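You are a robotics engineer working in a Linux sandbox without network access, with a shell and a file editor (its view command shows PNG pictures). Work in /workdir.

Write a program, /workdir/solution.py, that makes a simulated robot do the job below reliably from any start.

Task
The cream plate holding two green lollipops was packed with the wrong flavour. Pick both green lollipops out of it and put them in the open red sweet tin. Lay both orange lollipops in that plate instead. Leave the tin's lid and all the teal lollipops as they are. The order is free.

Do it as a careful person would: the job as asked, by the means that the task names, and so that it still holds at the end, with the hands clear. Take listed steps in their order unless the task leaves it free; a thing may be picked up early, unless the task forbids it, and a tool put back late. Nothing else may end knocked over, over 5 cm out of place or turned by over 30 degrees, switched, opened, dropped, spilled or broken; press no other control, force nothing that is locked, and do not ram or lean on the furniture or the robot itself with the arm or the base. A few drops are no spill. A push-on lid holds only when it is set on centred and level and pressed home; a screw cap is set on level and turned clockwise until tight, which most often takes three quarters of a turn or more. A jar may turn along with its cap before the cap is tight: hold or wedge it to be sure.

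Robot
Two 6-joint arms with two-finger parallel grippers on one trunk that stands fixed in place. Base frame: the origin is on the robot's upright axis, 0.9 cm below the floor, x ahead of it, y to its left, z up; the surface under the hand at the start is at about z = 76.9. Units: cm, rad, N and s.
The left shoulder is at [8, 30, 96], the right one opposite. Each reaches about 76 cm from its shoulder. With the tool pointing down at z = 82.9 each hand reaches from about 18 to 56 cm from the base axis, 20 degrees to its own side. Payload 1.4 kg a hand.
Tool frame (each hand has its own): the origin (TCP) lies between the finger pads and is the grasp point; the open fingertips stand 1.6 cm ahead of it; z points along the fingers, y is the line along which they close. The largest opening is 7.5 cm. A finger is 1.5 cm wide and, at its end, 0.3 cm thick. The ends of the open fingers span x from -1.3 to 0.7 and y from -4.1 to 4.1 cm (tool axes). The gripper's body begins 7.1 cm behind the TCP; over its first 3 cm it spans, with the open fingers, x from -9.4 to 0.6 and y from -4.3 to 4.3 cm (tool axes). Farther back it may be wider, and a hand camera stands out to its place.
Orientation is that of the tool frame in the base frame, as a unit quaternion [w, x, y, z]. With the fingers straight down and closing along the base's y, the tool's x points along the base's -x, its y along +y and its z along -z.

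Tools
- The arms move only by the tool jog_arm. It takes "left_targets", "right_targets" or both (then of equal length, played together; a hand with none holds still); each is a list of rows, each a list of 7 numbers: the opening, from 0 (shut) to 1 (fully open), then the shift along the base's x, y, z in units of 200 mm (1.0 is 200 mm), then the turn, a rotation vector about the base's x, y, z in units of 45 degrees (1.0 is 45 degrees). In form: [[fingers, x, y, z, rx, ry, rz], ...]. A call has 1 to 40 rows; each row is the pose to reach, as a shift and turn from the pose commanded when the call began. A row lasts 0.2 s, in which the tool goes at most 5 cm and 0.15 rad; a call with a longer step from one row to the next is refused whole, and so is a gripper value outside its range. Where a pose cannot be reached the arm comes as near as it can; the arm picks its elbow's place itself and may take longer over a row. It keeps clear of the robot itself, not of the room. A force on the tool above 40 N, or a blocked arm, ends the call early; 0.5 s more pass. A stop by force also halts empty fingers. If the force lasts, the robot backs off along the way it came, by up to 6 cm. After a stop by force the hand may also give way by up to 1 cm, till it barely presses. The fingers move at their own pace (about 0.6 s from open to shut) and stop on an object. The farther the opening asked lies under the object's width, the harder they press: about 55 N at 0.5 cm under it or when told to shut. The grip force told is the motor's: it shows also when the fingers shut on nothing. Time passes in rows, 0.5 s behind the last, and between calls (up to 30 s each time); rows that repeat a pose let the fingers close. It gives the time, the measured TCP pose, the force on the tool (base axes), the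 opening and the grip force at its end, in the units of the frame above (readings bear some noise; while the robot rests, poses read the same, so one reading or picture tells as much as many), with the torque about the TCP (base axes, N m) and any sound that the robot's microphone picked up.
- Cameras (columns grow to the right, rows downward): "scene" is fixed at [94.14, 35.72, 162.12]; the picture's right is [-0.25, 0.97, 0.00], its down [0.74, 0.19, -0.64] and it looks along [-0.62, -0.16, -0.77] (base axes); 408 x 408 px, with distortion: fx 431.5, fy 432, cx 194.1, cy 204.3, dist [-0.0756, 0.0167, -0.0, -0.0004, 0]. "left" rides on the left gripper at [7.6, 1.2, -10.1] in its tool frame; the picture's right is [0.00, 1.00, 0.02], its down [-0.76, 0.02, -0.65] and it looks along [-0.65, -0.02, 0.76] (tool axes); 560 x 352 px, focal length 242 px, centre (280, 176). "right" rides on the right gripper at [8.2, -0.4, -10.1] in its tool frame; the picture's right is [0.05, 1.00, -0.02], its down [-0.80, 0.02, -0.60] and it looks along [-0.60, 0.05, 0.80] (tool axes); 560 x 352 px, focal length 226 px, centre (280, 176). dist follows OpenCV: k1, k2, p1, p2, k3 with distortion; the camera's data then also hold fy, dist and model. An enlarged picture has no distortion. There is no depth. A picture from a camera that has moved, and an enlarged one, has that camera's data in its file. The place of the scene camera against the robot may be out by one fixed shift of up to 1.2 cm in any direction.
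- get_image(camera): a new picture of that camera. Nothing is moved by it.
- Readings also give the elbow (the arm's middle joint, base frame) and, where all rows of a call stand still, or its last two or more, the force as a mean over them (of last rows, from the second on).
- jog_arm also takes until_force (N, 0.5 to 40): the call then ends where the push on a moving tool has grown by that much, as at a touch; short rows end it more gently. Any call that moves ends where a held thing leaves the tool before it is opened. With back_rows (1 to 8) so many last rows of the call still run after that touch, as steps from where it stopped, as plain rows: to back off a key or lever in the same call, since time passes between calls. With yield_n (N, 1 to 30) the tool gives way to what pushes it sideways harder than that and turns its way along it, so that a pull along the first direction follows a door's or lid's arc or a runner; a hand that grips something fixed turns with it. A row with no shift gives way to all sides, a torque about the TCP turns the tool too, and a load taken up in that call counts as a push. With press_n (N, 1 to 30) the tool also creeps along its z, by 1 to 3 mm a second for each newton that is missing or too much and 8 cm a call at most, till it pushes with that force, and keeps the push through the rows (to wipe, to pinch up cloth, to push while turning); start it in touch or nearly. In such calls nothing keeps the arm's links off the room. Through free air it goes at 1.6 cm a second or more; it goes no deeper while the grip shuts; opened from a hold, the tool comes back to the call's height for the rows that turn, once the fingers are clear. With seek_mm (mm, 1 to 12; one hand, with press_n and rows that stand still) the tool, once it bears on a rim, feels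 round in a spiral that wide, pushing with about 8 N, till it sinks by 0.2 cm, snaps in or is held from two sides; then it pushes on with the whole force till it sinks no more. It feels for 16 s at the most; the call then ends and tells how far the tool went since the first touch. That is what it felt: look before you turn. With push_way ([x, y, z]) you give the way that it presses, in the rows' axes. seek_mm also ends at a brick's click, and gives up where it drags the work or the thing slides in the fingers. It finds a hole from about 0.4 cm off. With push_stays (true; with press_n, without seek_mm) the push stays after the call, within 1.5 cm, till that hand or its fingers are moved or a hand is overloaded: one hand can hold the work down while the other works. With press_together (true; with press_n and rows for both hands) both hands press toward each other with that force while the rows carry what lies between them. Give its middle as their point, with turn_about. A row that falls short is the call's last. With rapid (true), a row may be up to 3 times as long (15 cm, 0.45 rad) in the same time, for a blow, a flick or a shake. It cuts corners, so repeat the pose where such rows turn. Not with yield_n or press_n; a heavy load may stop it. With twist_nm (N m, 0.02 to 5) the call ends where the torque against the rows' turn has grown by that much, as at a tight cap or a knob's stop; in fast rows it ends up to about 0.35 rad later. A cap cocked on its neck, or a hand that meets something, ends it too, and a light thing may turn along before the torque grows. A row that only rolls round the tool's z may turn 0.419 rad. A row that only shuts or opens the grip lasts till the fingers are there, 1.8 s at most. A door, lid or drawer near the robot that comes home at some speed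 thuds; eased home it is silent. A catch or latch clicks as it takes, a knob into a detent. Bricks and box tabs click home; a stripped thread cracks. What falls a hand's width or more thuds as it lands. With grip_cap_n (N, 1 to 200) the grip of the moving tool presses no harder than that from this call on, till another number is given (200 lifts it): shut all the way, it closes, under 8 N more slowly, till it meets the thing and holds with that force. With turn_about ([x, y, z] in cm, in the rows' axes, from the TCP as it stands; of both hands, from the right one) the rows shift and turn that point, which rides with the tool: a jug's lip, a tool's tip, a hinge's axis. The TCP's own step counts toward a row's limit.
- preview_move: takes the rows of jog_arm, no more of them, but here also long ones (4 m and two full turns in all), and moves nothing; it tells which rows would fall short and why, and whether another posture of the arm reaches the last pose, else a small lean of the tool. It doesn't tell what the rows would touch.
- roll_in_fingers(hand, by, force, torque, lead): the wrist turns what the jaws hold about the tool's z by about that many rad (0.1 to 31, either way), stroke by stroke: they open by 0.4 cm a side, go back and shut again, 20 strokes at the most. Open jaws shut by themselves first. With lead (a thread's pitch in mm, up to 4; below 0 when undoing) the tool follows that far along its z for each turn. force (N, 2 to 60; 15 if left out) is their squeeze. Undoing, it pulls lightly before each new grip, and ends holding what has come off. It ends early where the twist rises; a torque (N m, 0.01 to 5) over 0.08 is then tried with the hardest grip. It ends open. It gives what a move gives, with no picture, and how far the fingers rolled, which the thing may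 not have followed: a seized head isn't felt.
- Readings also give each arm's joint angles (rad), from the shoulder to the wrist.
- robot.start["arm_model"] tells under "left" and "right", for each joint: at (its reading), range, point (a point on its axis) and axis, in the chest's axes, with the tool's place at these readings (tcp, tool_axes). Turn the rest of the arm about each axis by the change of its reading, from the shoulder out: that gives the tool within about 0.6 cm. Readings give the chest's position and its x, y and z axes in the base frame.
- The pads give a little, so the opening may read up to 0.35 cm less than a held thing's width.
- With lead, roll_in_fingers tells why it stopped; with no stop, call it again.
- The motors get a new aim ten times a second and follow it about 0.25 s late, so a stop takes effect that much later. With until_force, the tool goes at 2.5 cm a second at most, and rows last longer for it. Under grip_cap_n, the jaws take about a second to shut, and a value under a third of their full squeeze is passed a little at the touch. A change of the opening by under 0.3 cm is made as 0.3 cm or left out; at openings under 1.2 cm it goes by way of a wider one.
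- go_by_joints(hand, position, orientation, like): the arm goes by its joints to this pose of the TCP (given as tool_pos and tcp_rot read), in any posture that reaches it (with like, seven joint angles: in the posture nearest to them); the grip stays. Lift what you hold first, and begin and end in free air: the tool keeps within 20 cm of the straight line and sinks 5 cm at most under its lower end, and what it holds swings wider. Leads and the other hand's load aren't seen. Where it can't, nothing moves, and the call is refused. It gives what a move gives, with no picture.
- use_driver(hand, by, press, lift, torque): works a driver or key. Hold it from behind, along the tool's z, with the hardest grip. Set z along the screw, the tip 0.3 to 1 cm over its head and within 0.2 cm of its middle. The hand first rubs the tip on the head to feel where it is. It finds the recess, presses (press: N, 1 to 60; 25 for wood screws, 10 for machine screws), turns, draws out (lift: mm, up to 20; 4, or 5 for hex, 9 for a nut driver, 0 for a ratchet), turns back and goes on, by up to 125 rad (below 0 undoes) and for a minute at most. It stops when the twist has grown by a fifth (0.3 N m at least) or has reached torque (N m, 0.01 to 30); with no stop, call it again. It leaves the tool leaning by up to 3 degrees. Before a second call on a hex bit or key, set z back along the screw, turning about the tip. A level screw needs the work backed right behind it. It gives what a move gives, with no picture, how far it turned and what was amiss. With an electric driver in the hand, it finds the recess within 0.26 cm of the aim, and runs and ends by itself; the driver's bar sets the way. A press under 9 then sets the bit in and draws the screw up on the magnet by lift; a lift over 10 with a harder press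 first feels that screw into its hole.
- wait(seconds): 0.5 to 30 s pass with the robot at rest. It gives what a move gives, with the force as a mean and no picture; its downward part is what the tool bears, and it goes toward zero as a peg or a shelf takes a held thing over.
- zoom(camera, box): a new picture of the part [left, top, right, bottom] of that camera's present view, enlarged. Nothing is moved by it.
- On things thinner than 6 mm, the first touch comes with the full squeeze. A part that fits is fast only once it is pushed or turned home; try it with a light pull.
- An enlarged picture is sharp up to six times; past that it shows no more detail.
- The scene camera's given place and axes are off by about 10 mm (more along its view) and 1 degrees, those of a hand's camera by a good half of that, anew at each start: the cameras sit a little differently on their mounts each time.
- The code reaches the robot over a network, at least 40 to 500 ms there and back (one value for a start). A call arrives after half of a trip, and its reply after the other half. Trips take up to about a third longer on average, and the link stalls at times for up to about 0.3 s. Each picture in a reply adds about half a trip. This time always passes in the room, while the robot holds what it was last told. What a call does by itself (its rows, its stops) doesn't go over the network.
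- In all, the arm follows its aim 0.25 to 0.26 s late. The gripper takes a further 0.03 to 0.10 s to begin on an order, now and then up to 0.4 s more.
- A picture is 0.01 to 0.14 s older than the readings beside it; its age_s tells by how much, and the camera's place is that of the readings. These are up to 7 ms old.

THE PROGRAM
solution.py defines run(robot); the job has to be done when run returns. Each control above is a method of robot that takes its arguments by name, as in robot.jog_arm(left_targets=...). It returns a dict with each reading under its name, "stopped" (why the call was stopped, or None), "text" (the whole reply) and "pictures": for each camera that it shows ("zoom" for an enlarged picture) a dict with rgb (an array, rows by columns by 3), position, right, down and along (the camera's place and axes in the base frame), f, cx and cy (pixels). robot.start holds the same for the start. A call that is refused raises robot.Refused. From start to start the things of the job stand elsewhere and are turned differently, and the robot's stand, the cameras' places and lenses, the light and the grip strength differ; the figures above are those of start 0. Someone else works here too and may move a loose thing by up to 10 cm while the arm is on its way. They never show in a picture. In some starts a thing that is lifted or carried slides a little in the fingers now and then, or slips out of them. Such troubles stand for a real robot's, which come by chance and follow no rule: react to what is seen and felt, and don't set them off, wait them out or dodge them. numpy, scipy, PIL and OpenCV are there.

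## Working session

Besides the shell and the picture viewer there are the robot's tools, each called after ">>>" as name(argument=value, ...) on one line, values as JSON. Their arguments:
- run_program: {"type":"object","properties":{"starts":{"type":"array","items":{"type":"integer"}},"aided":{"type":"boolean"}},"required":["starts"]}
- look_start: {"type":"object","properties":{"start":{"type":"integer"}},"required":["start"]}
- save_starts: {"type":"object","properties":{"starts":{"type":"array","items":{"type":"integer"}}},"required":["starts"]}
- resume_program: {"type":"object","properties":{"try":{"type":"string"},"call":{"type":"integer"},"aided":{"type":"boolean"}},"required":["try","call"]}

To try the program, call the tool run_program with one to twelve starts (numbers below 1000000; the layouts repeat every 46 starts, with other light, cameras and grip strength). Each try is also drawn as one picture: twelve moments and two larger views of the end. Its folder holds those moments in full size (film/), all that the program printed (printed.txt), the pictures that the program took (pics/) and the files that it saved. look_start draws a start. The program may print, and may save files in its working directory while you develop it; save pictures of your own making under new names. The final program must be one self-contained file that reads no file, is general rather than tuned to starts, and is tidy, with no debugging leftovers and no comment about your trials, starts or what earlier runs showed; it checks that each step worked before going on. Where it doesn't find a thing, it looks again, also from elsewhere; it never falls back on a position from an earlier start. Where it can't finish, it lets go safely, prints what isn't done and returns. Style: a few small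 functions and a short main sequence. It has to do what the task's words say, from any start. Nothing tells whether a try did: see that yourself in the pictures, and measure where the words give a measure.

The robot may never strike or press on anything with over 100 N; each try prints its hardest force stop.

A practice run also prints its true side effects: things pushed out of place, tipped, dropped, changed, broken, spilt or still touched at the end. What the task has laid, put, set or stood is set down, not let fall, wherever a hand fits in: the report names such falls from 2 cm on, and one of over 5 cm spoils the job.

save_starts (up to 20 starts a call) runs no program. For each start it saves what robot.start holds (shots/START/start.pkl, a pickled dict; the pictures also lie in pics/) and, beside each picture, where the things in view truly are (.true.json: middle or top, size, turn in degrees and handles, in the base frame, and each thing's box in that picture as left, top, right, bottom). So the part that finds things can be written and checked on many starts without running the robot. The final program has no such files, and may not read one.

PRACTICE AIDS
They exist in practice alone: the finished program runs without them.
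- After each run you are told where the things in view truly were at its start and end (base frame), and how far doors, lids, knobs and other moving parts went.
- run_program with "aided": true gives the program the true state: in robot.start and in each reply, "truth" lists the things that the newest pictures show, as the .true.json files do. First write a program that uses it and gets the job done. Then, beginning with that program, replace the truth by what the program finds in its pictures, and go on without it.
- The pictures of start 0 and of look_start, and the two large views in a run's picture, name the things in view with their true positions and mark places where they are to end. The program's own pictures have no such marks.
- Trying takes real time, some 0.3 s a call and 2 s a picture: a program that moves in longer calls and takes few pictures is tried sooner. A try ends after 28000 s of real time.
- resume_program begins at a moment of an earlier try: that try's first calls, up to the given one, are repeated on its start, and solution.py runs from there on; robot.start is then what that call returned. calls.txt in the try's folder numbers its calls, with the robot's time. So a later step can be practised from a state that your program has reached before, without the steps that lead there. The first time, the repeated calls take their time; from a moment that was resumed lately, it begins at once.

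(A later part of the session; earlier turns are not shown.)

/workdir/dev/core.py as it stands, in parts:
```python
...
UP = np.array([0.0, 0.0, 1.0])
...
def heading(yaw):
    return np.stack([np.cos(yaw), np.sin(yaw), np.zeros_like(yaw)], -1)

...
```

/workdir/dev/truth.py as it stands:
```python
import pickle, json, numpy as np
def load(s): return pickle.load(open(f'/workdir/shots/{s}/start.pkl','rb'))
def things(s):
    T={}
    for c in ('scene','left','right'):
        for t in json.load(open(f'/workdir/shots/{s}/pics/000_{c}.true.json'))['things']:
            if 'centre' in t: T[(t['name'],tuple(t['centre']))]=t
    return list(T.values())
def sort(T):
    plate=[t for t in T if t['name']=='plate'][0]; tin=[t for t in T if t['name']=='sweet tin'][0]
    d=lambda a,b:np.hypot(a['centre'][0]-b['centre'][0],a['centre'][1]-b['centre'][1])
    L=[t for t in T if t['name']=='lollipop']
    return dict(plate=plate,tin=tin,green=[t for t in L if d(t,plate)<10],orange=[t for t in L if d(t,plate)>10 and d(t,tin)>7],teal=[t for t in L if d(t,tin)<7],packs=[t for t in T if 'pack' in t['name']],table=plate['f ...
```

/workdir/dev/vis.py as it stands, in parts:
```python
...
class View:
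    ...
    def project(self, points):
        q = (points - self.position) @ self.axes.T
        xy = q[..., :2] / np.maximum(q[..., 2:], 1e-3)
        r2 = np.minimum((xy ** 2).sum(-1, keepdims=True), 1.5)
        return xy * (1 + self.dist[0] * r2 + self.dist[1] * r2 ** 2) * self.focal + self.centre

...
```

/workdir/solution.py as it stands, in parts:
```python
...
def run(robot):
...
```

View /workdir/dev/m.png

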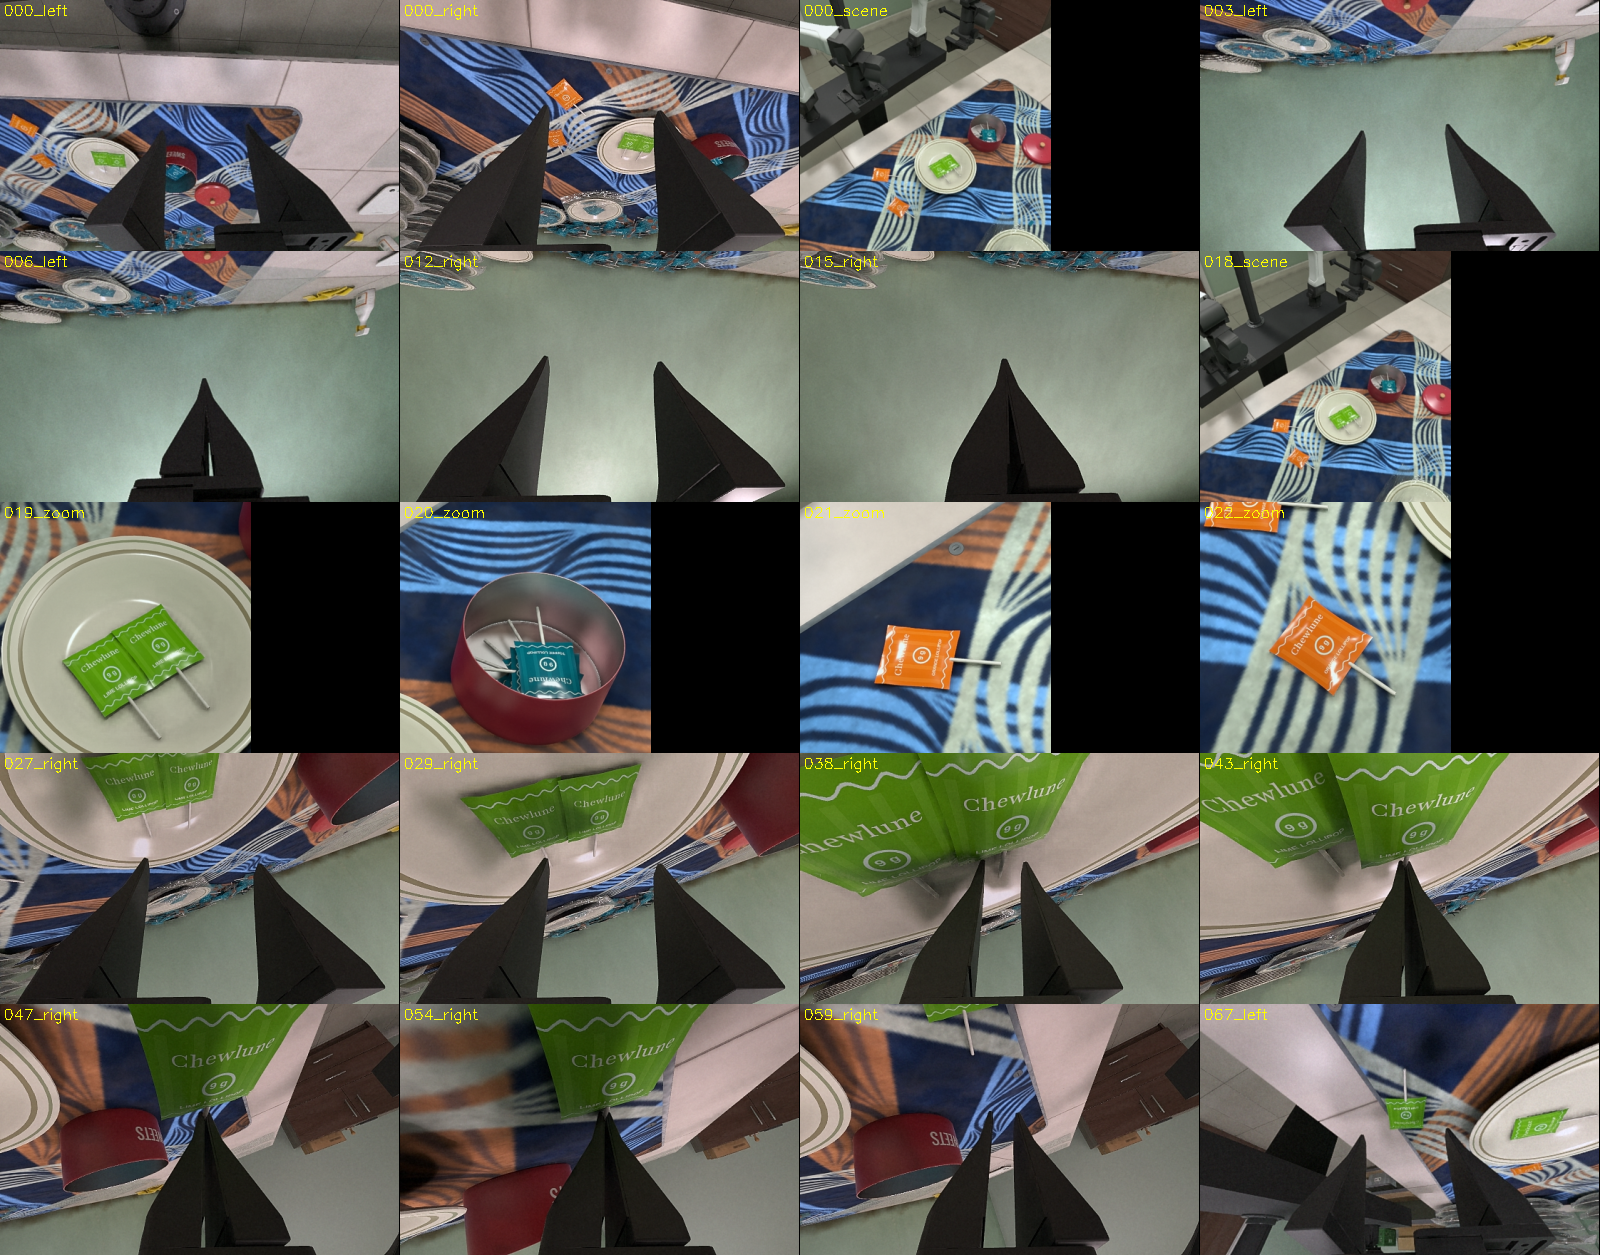

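```bash
cd /workdir; cat > dev/logsheet.py <<'E'
import sys,pickle,cv2,numpy as np
# usage: logsheet.py tags cols run...
tags=sys.argv[1].split(','); cols=int(sys.argv[2]); w=1600//cols; h=w*352//560; ims=[]
for d in sys.argv[3:]:
    for i,e in enumerate(pickle.load(open(f'/workdir/runs/{d}/log.pkl','rb'))):
        if e['tag'] in tags:
            im=e['pic']['rgb'][...,2::-1].copy(); k=min(w/im.shape[1],h/im.shape[0]); im=cv2.resize(im,None,fx=k,fy=k,interpolation=cv2.INTER_AREA)
            o=np.zeros((h,w,3),np.uint8); o[:im.shape[0],:im.shape[1]]=im[:h,:w]
            cv2.putText(o,f"{d[4:]} {i} {e['tag']} {e.get('k','')}",(3,15),0,0.5,(0,255,255),1); ims.append(o)
while len(ims)%cols: ims.append(np.zeros_like(ims[0]))
cv2.imwrite('/workdir/dev/m.png',np.vstack([np.hstack(ims[i:i+cols]) for i in range(0,len(ims),cols)]))
E
python3 dev/logsheet.py down 4 009_start30 009_start14 009_start34
```

```text
(no output)
```

View /workdir/dev/m.png

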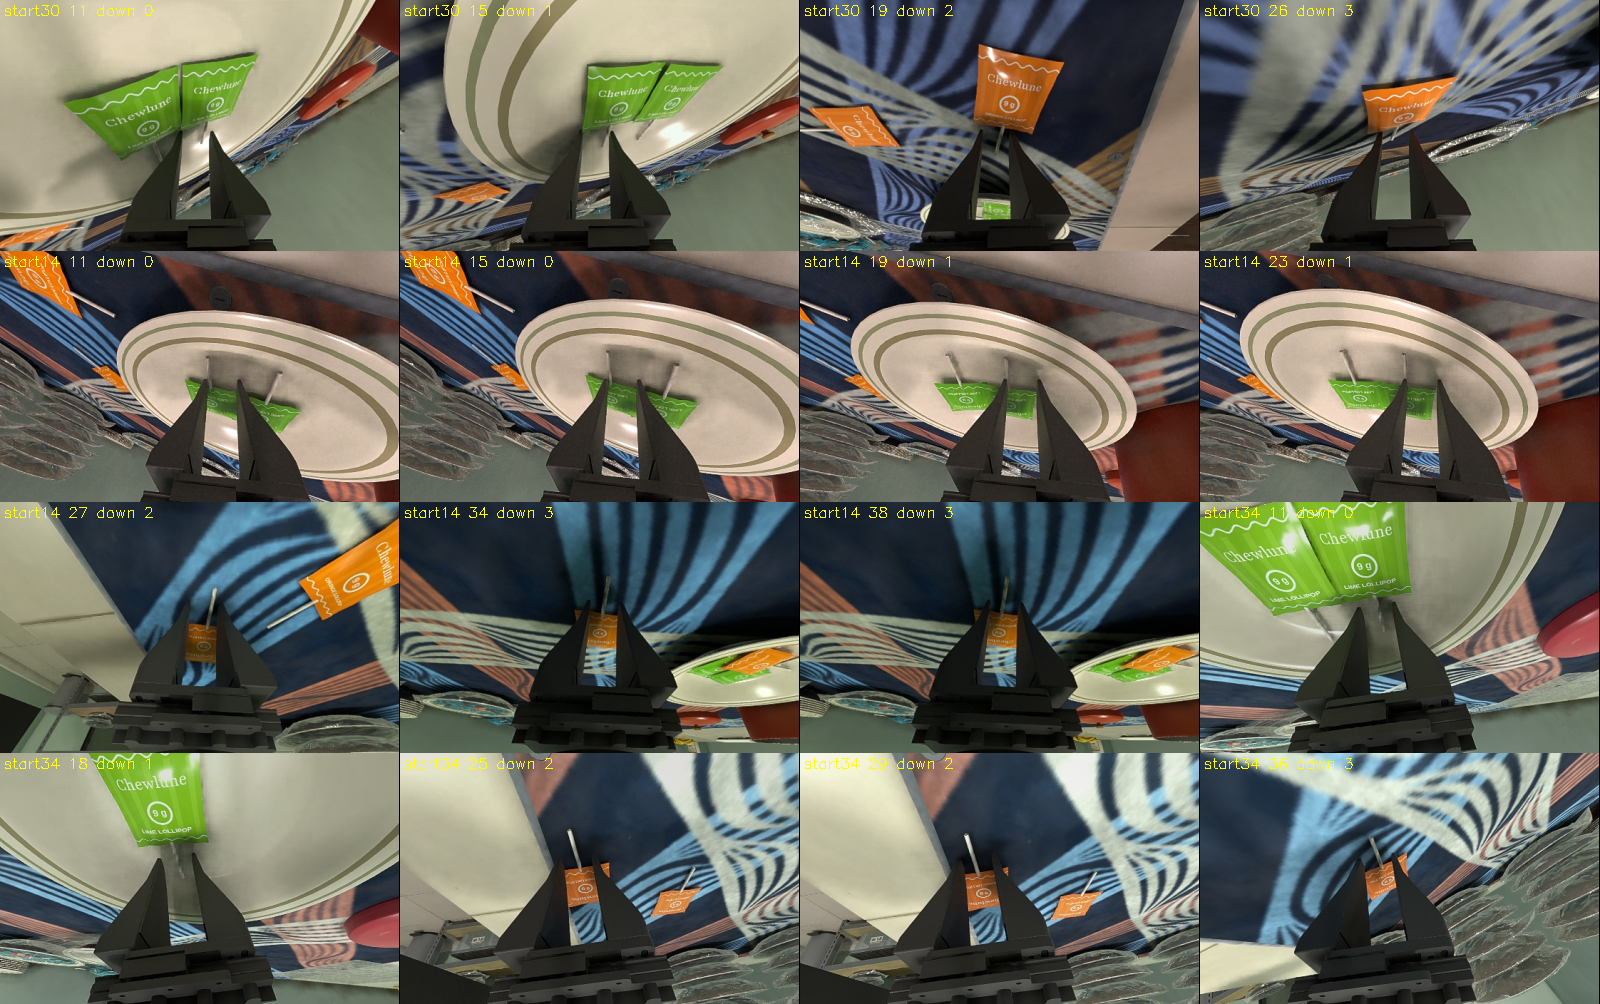

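```bash
cd /workdir; python3 dev/logsheet.py open,shut 4 009_start30 009_start14 009_start34 009_start3
```

```text
(no output)
```

View /workdir/dev/m.png

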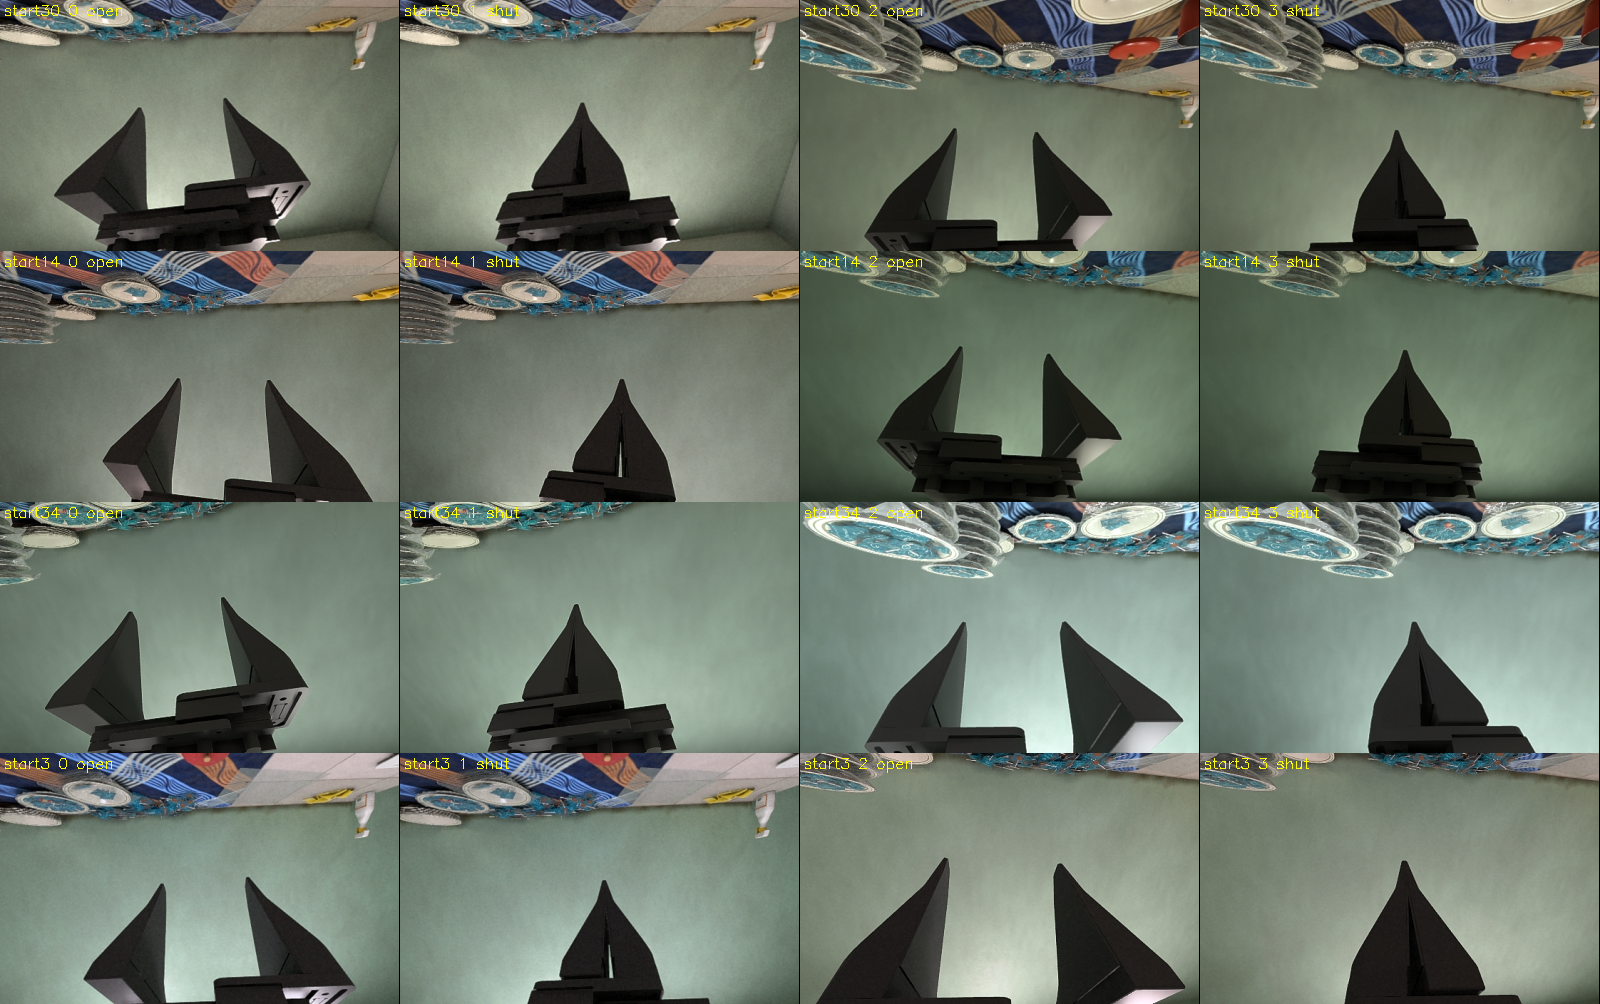

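```bash
cd /workdir; cat > dev/cal.py <<'E'
import sys,pickle; sys.path.insert(0,'/workdir/dev')
from core import *
from vis import *
np.set_printoptions(precision=2,suppress=True,linewidth=170)
def finger_mask(view):
    grey = cv2.GaussianBlur(view.rgb.mean(2), (0, 0), 0.7)
    dark = (grey < 0.6 * np.percentile(grey[100:220, 140:420], 70)).astype(np.uint8)
    dark[:95] = 0
    labels = cv2.connectedComponents(dark)[1]
    return np.isin(labels, np.unique(labels[-1, 200:360])) & (dark > 0)
for d in ('009_start30','009_start14','009_start34','009_start3'):
    for e in pickle.load(open(f'/workdir/runs/{d}/log.pkl','rb')):
        if e['tag']!='open': continue
        V=View(e['pic']); m=finger_mask(V); mid=V.project(e['tip'])
        v,u=np.nonzero(m); rays=[]
        for side in (-1,1):
            k=(side*(u-mid[0])>0)&(abs(u-mid[0])<130); top=v[k].min(); k&=v<top+3
            uv=np.array([u[k].mean(),top]); rays.append(np.r_[(uv-V.centre)/V.focal,1]@V.axes@e['R'])
        rays=np.array(rays); s,res=np.linalg.lstsq(rays.T*[-1,1],[0,7.8,0],rcond=None)[:2]
        cam=-s@rays/2; nom=(V.position-e['tip'])@e['R']
        print(d,e['hand'],e['opening'],'nom',nom,'fit',cam,'diff',cam-nom,'res',np.sqrt(res),V.focal,V.dist)
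E
python3 dev/cal.py
```

```text
009_start30 left 7.49 nom [  7.8    1.49 -12.04] fit [  6.57   1.35 -11.47] diff [-1.24 -0.14  0.57] res [0.13] [202.8 202.8] [0. 0. 0. 0. 0.]
009_start30 right 7.49 nom [  8.77  -1.04 -12.15] fit [  8.11  -0.86 -11.39] diff [-0.66  0.18  0.76] res [0.08] [206.9 206.9] [0. 0. 0. 0. 0.]
009_start14 left 7.52 nom [  8.44   0.74 -11.49] fit [  8.12  -0.15 -11.38] diff [-0.31 -0.88  0.11] res [0.03] [223.5 223.5] [0. 0. 0. 0. 0.]
009_start14 right 7.52 nom [  8.05  -1.04 -11.6 ] fit [  7.53  -0.85 -11.6 ] diff [-0.52  0.19  0.01] res [0.01] [217.6 217.6] [0. 0. 0. 0. 0.]
009_start34 left 7.51 nom [  8.11   1.45 -11.78] fit [  7.31   2.06 -11.7 ] diff [-0.8   0.62  0.08] res [0.07] [231.5 231.5] [0. 0. 0. 0. 0.]
009_start34 right 7.51 nom [  8.38  -1.21 -11.79] fit [ 4.06  0.35 -3.79] diff [-4.32  1.56  8.  ] res [6.9] [241.1 241.1] [0. 0. 0. 0. 0.]
009_start3 left 7.5 nom [  7.98   0.44 -11.91] fit [  7.76   0.33 -10.78] diff [-0.22 -0.11  1.13] res [0.03] [205.5 205.5] [0. 0. 0. 0. 0.]
009_start3 right 7.5 nom [  8.12  -1.07 -11.66] fit [ 6.51 -1.32 -9.68] diff [-1.62 -0.25  1.99] res [0.03] [241.9 241.9] [0. 0. 0. 0. 0.]
```

```bash
cd /workdir; cat > dev/vis.py <<'E'
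import numpy as np, cv2
from scipy.optimize import minimize
from core import UP, heading, turn

class View:
    def __init__(self, picture, shift=0.0, hidden=None):
        self.rgb = picture["rgb"][..., :3].astype(np.float32) / 255
        if hidden is not None:
            self.rgb[hidden] = np.nan
        self.position = np.array(picture["position"], float) + shift
        self.axes = np.array([picture["right"], picture["down"], picture["along"]], float)
        self.focal = np.array([picture["f"], picture.get("fy", picture["f"])])
        self.centre = np.array([picture["cx"], picture["cy"]]) - 0.5
        self.dist = picture.get("dist", np.zeros(5))

    def project(self, points):
        q = (points - self.position) @ self.axes.T
        xy = q[..., :2] / np.maximum(q[..., 2:], 1e-3)
        r2 = np.minimum((xy ** 2).sum(-1, keepdims=True), 1.5)
        return xy * (1 + self.dist[0] * r2 + self.dist[1] * r2 ** 2) * self.focal + self.centre

    def sample(self, points, image=None):
        image = self.rgb if image is None else image
        uv = np.clip(self.project(points), -9, 9999).astype(np.float32).reshape(-1, points.shape[-2], 2)
        out = cv2.remap(image, uv, None, cv2.INTER_LINEAR, borderMode=cv2.BORDER_CONSTANT, borderValue=[np.nan] * 4)
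        return out.reshape(points.shape[:-1] + image.shape[2:])

def grid(pose, half_x, half_y, step):
    x, y = np.meshgrid(np.arange(-half_x, half_x + step / 2, step), np.arange(-half_y, half_y + step / 2, step))
    return pose[:3] + x[..., None] * heading(pose[3]) + y[..., None] * heading(pose[3] + np.pi / 2)

def finger_mask(view):
    grey = cv2.GaussianBlur(view.rgb.mean(2), (0, 0), 0.7)
    dark = (grey < 0.6 * np.percentile(grey[100:220, 140:420], 70)).astype(np.uint8)
    dark[:95] = 0
    labels = cv2.connectedComponents(dark)[1]
    return np.isin(labels, np.unique(labels[-1])) & (dark > 0)

def camera_shift(view, fingers, tip, R):
    v, u = np.nonzero(fingers)
    off, rays = u - view.project(tip)[0], []
    for side in (-1, 1):
        finger = (side * off > 0) & (side * off < 130)
        top = v[finger].min()
        pixel = np.array([u[finger & (v < top + 3)].mean(), top])
        rays.append(np.append((pixel - view.centre) / view.focal, 1) @ view.axes @ R)
    rays = np.array(rays)
    lengths = np.linalg.lstsq(rays.T * [-1, 1], [0, 7.8, 0], rcond=None)[0]
    return [0.5, 0, 0] - lengths @ rays / 2 - (view.position - tip) @ R
E
cat > dev/data.py <<'E'
import sys,pickle; sys.path.insert(0,'/workdir/dev')
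from core import *
from vis import *
from lib import near
np.set_printoptions(precision=2,suppress=True,linewidth=170)
RUNS=('009_start30','009_start14','009_start34','009_start3')
def entries(tags,runs=RUNS):
    for d in runs:
        cal={}
        for i,e in enumerate(pickle.load(open(f'/workdir/runs/{d}/log.pkl','rb'))):
            e['name']=f"{d[9:]}/{i} {e['tag']}"
            if e['tag'] in('open','shut'):
                V=View(e['pic']); m=finger_mask(V); c=cal.setdefault(e['hand'],{})
                c[e['tag']]=cv2.dilate(m.astype(np.uint8),np.ones((7,7)))>0
                if e['tag']=='open': c['shift']=camera_shift(V,m,e['tip'],e['R'])
            if e['tag'] in tags:
                if e['tag'] in('survey','zoom','end','endzoom'): e['view']=View(e['pic'])
                else:
                    c=cal[e['hand']]; e['view']=View(e['pic'],e['R']@c['shift'],c['open'] if e['opening']>7 else c['shut'] if e['opening']<0.5 else None)
                yield e
def sheet(ims,cols,names=None,out='/workdir/dev/m.png'):
    h=max(i.shape[0] for i in ims); w=max(i.shape[1] for i in ims); L=[]
    for k,im in enumerate(ims):
        if im.dtype!=np.uint8: im=(np.clip(np.nan_to_num(im,nan=0.5),0,1)*255).astype(np.uint8)
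        if im.ndim==2: im=np.dstack([im]*3)
        o=np.zeros((h+2,w+2,3),np.uint8); o[:im.shape[0],:im.shape[1]]=im[...,::-1]
        if names: cv2.putText(o,names[k],(2,11),0,0.4,(0,255,255),1)
        L.append(o)
    while len(L)%cols: L.append(L[0]*0)
    cv2.imwrite(out,np.vstack([np.hstack(L[i:i+cols]) for i in range(0,len(L),cols)]))
E
cat > dev/t1.py <<'E'
from data import *
ims=[];N=[]
for e in entries(('look7','look3')):
    if 'start14' in e['name'] or 0: pass
    ims.append(e['view'].sample(grid(e['P'][:4],9,6,0.08))); N.append(e['name'])
sheet(ims[:49],7,N)
E
python3 dev/t1.py
```

```text
(no output)
```

View /workdir/dev/m.png

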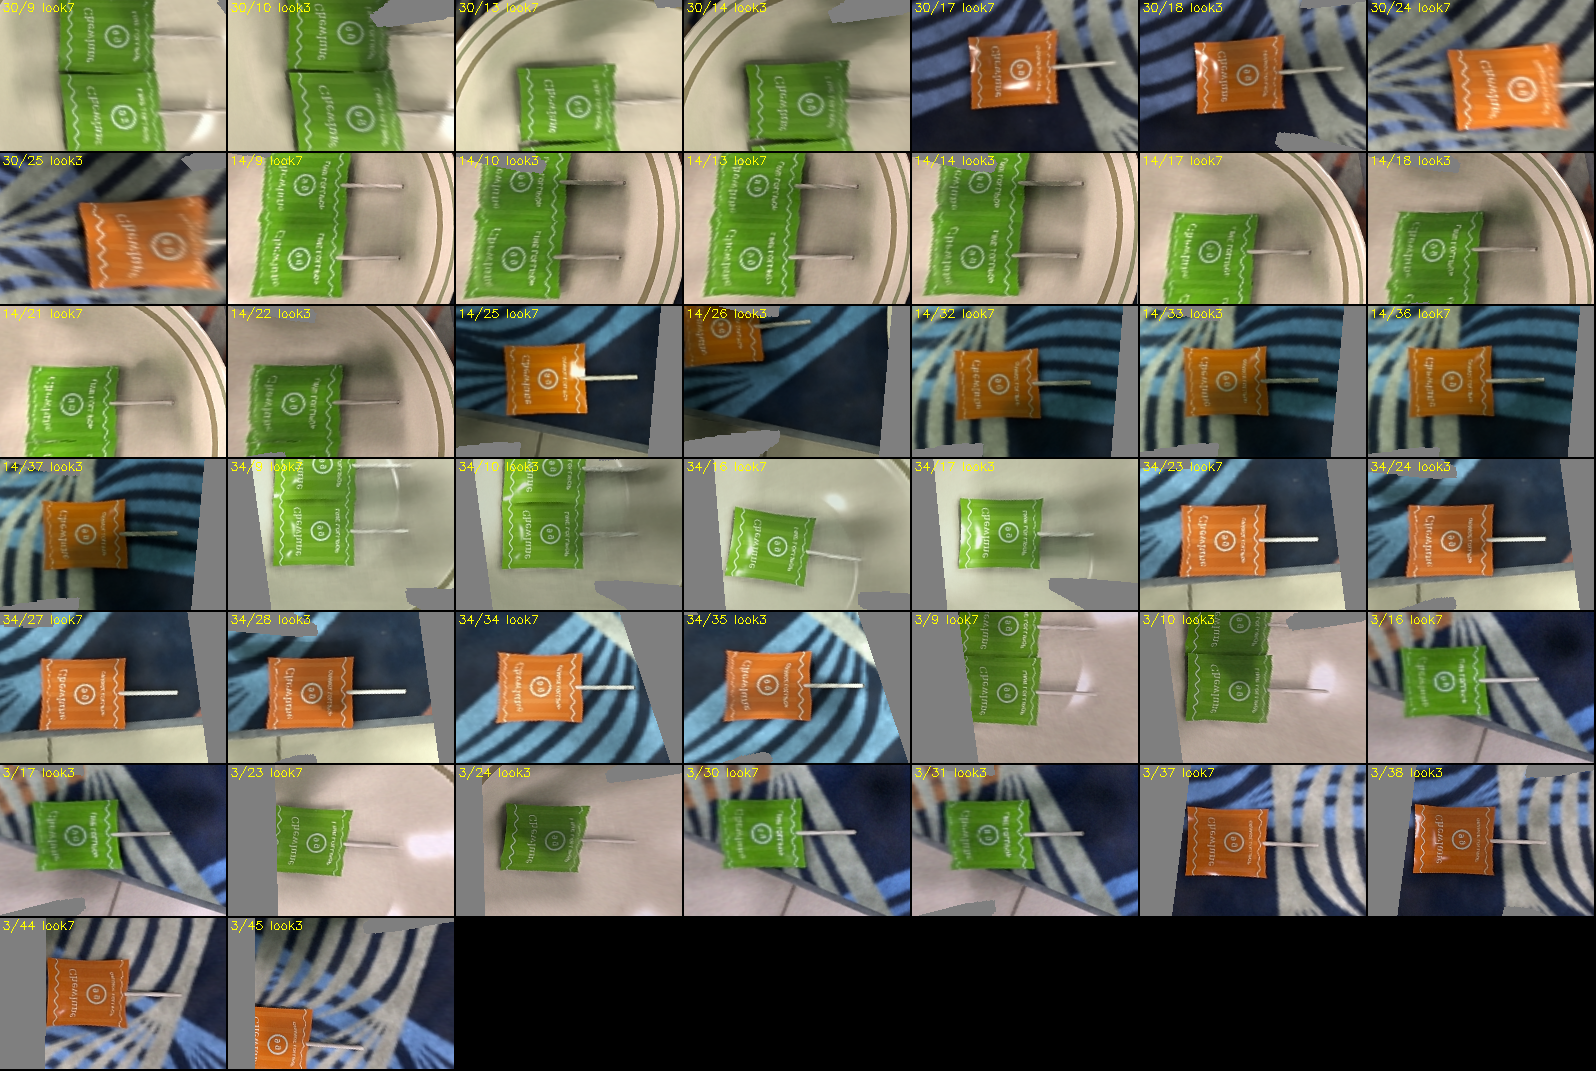

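```bash
cd /workdir; cat > dev/col.py <<'E'
from data import *
import truth, json
def hs(rgb):
    h=cv2.cvtColor(rgb.astype(np.float32),cv2.COLOR_RGB2HSV); h[...,0]=(h[...,0]+60)%360-60; return h
rows=[]
for s in range(36):
    st=truth.load(s); S=truth.sort(truth.things(s)); line=f'{s:2d}'
    for cam in ('scene','right'):
        V=View(st['pictures'][cam]); H=hs(V.rgb)
        T=json.load(open(f'/workdir/shots/{s}/pics/000_{cam}.true.json'))['things']
        own=np.zeros(H.shape[:2],bool)
        for t in T:
            b=t.get('box')
            if b and t['name'] in('lollipop','sweet tin','tin lid','lid'): own[max(b[1]-4,0):b[3]+5,max(b[0]-4,0):b[2]+5]=1
        for col,(a,b_) in (('orange',(5,45)),('green',(65,130))):
            px=[]
            for t in T:
                if any(t.get('centre')==o['centre'] for o in S[col]) and t.get('box'):
                    b=t['box']; p=H[b[1]:b[3],b[0]:b[2]].reshape(-1,3); p=p[(p[:,0]>a)&(p[:,0]<b_)&(p[:,1]>0.4)&(p[:,2]>.12)]; px.append(p)
            px=np.concatenate(px) if px else np.zeros((0,3))
            line+=' | %s h%3.0f s%.2f v%.2f'%(col[0],*np.median(px,0)) if len(px)>30 else ' | '+' '*18
            if col=='orange':
                bg=H[~own]; bg=bg[(bg[:,0]>a)&(bg[:,0]<b_)&(bg[:,1]>0.3)&(bg[:,2]>.25)]
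                line+=' bg h%3.0f s%.2f/%.2f v%.2f'%(np.median(bg[:,0]),*np.percentile(bg[:,1],[50,90]),np.median(bg[:,2])) if len(bg)>30 else ' '*25
    print(line)
E
python3 dev/col.py; python3 -c "
import json
print({t['name'] for t in json.load(open('/workdir/shots/1/pics/000_scene.true.json'))['things']})"
```

```text
 0 | o h 29 s0.72 v0.98 bg h 20 s0.40/0.68 v0.61 | g h 88 s0.66 v0.75 | o h 31 s0.72 v0.98 bg h 21 s0.35/0.39 v0.59 |                   
 1 | o h 35 s0.67 v0.84 bg h 22 s0.38/0.46 v0.56 | g h 98 s0.65 v0.81 | o h 24 s0.70 v0.94 bg h 11 s0.40/0.47 v0.60 | g h 83 s0.61 v0.75
 2 | o h 24 s0.72 v0.82 bg h  6 s0.38/0.41 v0.70 | g h 88 s0.72 v0.70 | o h 24 s0.65 v0.69 bg h  6 s0.36/0.39 v0.57 | g h100 s0.54 v0.60
 3 | o h 26 s0.70 v0.85 bg h 21 s0.41/0.51 v0.47 | g h 88 s0.74 v0.69 | o h 25 s0.78 v0.82 bg h 17 s0.46/0.54 v0.56 | g h 84 s0.70 v0.60
 4 | o h 30 s0.71 v0.73 bg h 28 s0.39/0.45 v0.45 | g h 93 s0.71 v0.76 | o h 25 s0.64 v0.63 bg h 19 s0.39/0.44 v0.41 | g h 91 s0.56 v0.64
 5 | o h 28 s0.69 v0.80 bg h 27 s0.34/0.38 v0.32 | g h 92 s0.62 v0.84 | o h 25 s0.71 v0.77 bg h 20 s0.34/0.39 v0.43 | g h 91 s0.63 v0.73
 6 | o h 27 s0.71 v0.95 bg h 15 s0.41/0.46 v0.35 | g h 79 s0.65 v0.84 | o h 27 s0.66 v0.80 bg h 19 s0.32/0.36 v0.38 | g h 91 s0.63 v0.76
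 7 | o h 33 s0.77 v0.60 bg h  8 s0.36/0.68 v0.47 | g h 95 s0.67 v0.58 | o h 29 s0.73 v0.81 bg h  7 s0.57/0.63 v0.74 | g h 94 s0.58 v0.74
 8 | o h 30 s0.70 v0.49 bg h 19 s0.34/0.42 v0.42 | g h 94 s0.65 v0.69 | o h 29 s0.84 v0.47 bg h  8 s0.36/0.41 v0.44 | g h 92 s0.64 v0.67
 9 | o h 32 s0.71 v0.85 bg h 25 s0.31/0.33 v0.55 | g h 96 s0.68 v0.79 | o h 33 s0.63 v0.95 bg h 29 s0.31/0.32 v0.34 | g h 98 s0.60 v0.93
10 | o h 35 s0.66 v0.89 bg h 29 s0.35/0.42 v0.75 | g h 94 s0.56 v0.96 | o h 30 s0.71 v0.71 bg h 22 s0.37/0.43 v0.54 | g h 92 s0.58 v0.78
11 | o h 29 s0.68 v0.86 bg h 23 s0.32/0.35 v0.26 | g h 92 s0.66 v0.77 | o h 21 s0.69 v0.94 bg h  7 s0.34/0.62 v0.59 | g h 84 s0.55 v0.71
12 | o h 32 s0.69 v0.85 bg h 30 s0.34/0.40 v0.44 | g h 96 s0.56 v0.75 | o h 30 s0.73 v0.81 bg h 30 s0.38/0.43 v0.39 | g h 94 s0.60 v0.69
13 | o h 30 s0.77 v0.91 bg h 18 s0.45/0.50 v0.50 | g h 84 s0.64 v0.82 | o h 29 s0.68 v0.90 bg h 11 s0.37/0.41 v0.62 | g h 90 s0.53 v0.78
14 | o h 33 s0.79 v0.38 bg h 19 s0.45/0.50 v0.32 | g h 94 s0.70 v0.40 | o h 32 s0.91 v0.64 bg h 19 s0.46/0.52 v0.44 | g h 93 s0.73 v0.66
15 | o h 31 s0.70 v0.84 bg h 12 s0.40/0.49 v0.66 | g h 88 s0.64 v0.73 | o h 26 s0.65 v0.88 bg h  6 s0.39/0.66 v0.64 | g h 89 s0.47 v0.73
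16 | o h 26 s0.74 v0.75 bg h 18 s0.40/0.43 v0.27 | g h 82 s0.61 v0.67 | o h 27 s0.85 v0.71 bg h  9 s0.40/0.47 v0.55 | g h 86 s0.71 v0.63
17 | o h 30 s0.77 v0.73 bg h 28 s0.34/0.39 v0.43 | g h 93 s0.74 v0.65 | o h 27 s0.70 v0.93 bg h 28 s0.36/0.40 v0.51 | g h 92 s0.55 v0.63
18 | o h 31 s0.77 v0.97 bg h 23 s0.39/0.43 v0.35 | g h 88 s0.70 v0.93 | o h 30 s0.68 v0.79 bg h  9 s0.32/0.35 v0.51 | g h 96 s0.67 v0.80
19 | o h 26 s0.67 v0.78 bg h 14 s0.44/0.63 v0.52 | g h 87 s0.64 v0.60 | o h 26 s0.77 v0.81                          | g h 88 s0.66 v0.60
20 | o h 23 s0.70 v0.86 bg h 19 s0.43/0.47 v0.34 | g h 80 s0.66 v0.63 | o h 20 s0.76 v0.77 bg h 30 s0.32/0.40 v0.36 | g h 80 s0.72 v0.52
21 | o h 30 s0.65 v0.86 bg h 31 s0.33/0.35 v0.63 | g h 96 s0.64 v0.82 | o h 31 s0.66 v0.78 bg h 31 s0.32/0.34 v0.40 |                   
22 | o h 34 s0.73 v0.82 bg h 15 s0.44/0.78 v0.56 | g h 92 s0.70 v0.71 | o h 29 s0.82 v0.95 bg h  7 s0.33/0.35 v0.57 |                   
23 | o h 31 s0.76 v0.84 bg h  7 s0.35/0.47 v0.55 | g h 91 s0.72 v0.80 | o h 28 s0.67 v0.81 bg h  6 s0.60/0.63 v0.60 | g h 94 s0.56 v0.68
24 | o h 33 s0.64 v0.96 bg h 26 s0.37/0.59 v0.62 | g h 91 s0.56 v0.75 | o h 32 s0.66 v0.96 bg h 39 s0.31/0.45 v0.61 |                   
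25 | o h 27 s0.71 v0.85 bg h 14 s0.39/0.44 v0.38 | g h 88 s0.66 v0.65 | o h 29 s0.71 v0.82 bg h 15 s0.36/0.41 v0.50 | g h 91 s0.62 v0.66
26 | o h 24 s0.70 v0.93 bg h 16 s0.33/0.37 v0.28 | g h 85 s0.69 v0.77 | o h 23 s0.65 v0.84 bg h  9 s0.38/0.63 v0.62 | g h 88 s0.59 v0.76
27 | o h 22 s0.67 v0.84 bg h 17 s0.37/0.43 v0.37 | g h 83 s0.62 v0.68 | o h 23 s0.72 v0.79 bg h  7 s0.34/0.37 v0.41 |                   
28 | o h 35 s0.75 v0.87 bg h 16 s0.35/0.39 v0.51 | g h 92 s0.63 v0.76 | o h 29 s0.69 v0.94 bg h 36 s0.31/0.42 v0.53 | g h 86 s0.60 v0.73
29 | o h 29 s0.68 v0.96 bg h 24 s0.36/0.58 v0.46 | g h 90 s0.63 v0.83 | o h 25 s0.64 v0.80 bg h 20 s0.31/0.33 v0.40 | g h 90 s0.55 v0.68
30 | o h 28 s0.70 v0.85 bg h 29 s0.45/0.72 v0.49 | g h 83 s0.60 v0.68 | o h 25 s0.67 v0.78 bg h 31 s0.42/0.48 v0.37 | g h 87 s0.64 v0.63
31 | o h 24 s0.71 v0.85 bg h 15 s0.35/0.39 v0.48 | g h 81 s0.67 v0.67 | o h 25 s0.69 v0.93 bg h 18 s0.32/0.54 v0.51 | g h 91 s0.68 v0.79
32 | o h 26 s0.69 v0.85                          | g h 93 s0.68 v0.78 | o h 19 s0.67 v0.79                          | g h 85 s0.66 v0.67
33 | o h 31 s0.79 v0.82 bg h 21 s0.38/0.71 v0.51 | g h 91 s0.72 v0.73 | o h 30 s0.75 v0.75 bg h 23 s0.34/0.38 v0.44 | g h 90 s0.64 v0.69
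34 | o h 30 s0.55 v0.98 bg h 17 s0.33/0.36 v0.33 | g h 89 s0.55 v0.91 | o h 30 s0.61 v0.97 bg h 16 s0.32/0.34 v0.71 |                   
35 | o h 27 s0.70 v0.86 bg h 13 s0.36/0.43 v0.66 | g h 90 s0.67 v0.79 | o h 20 s0.66 v0.87 bg h  7 s0.39/0.53 v0.67 | g h 86 s0.59 v0.73
{'sweet tin', 'lollipop', 'tin', 'plate'}
```

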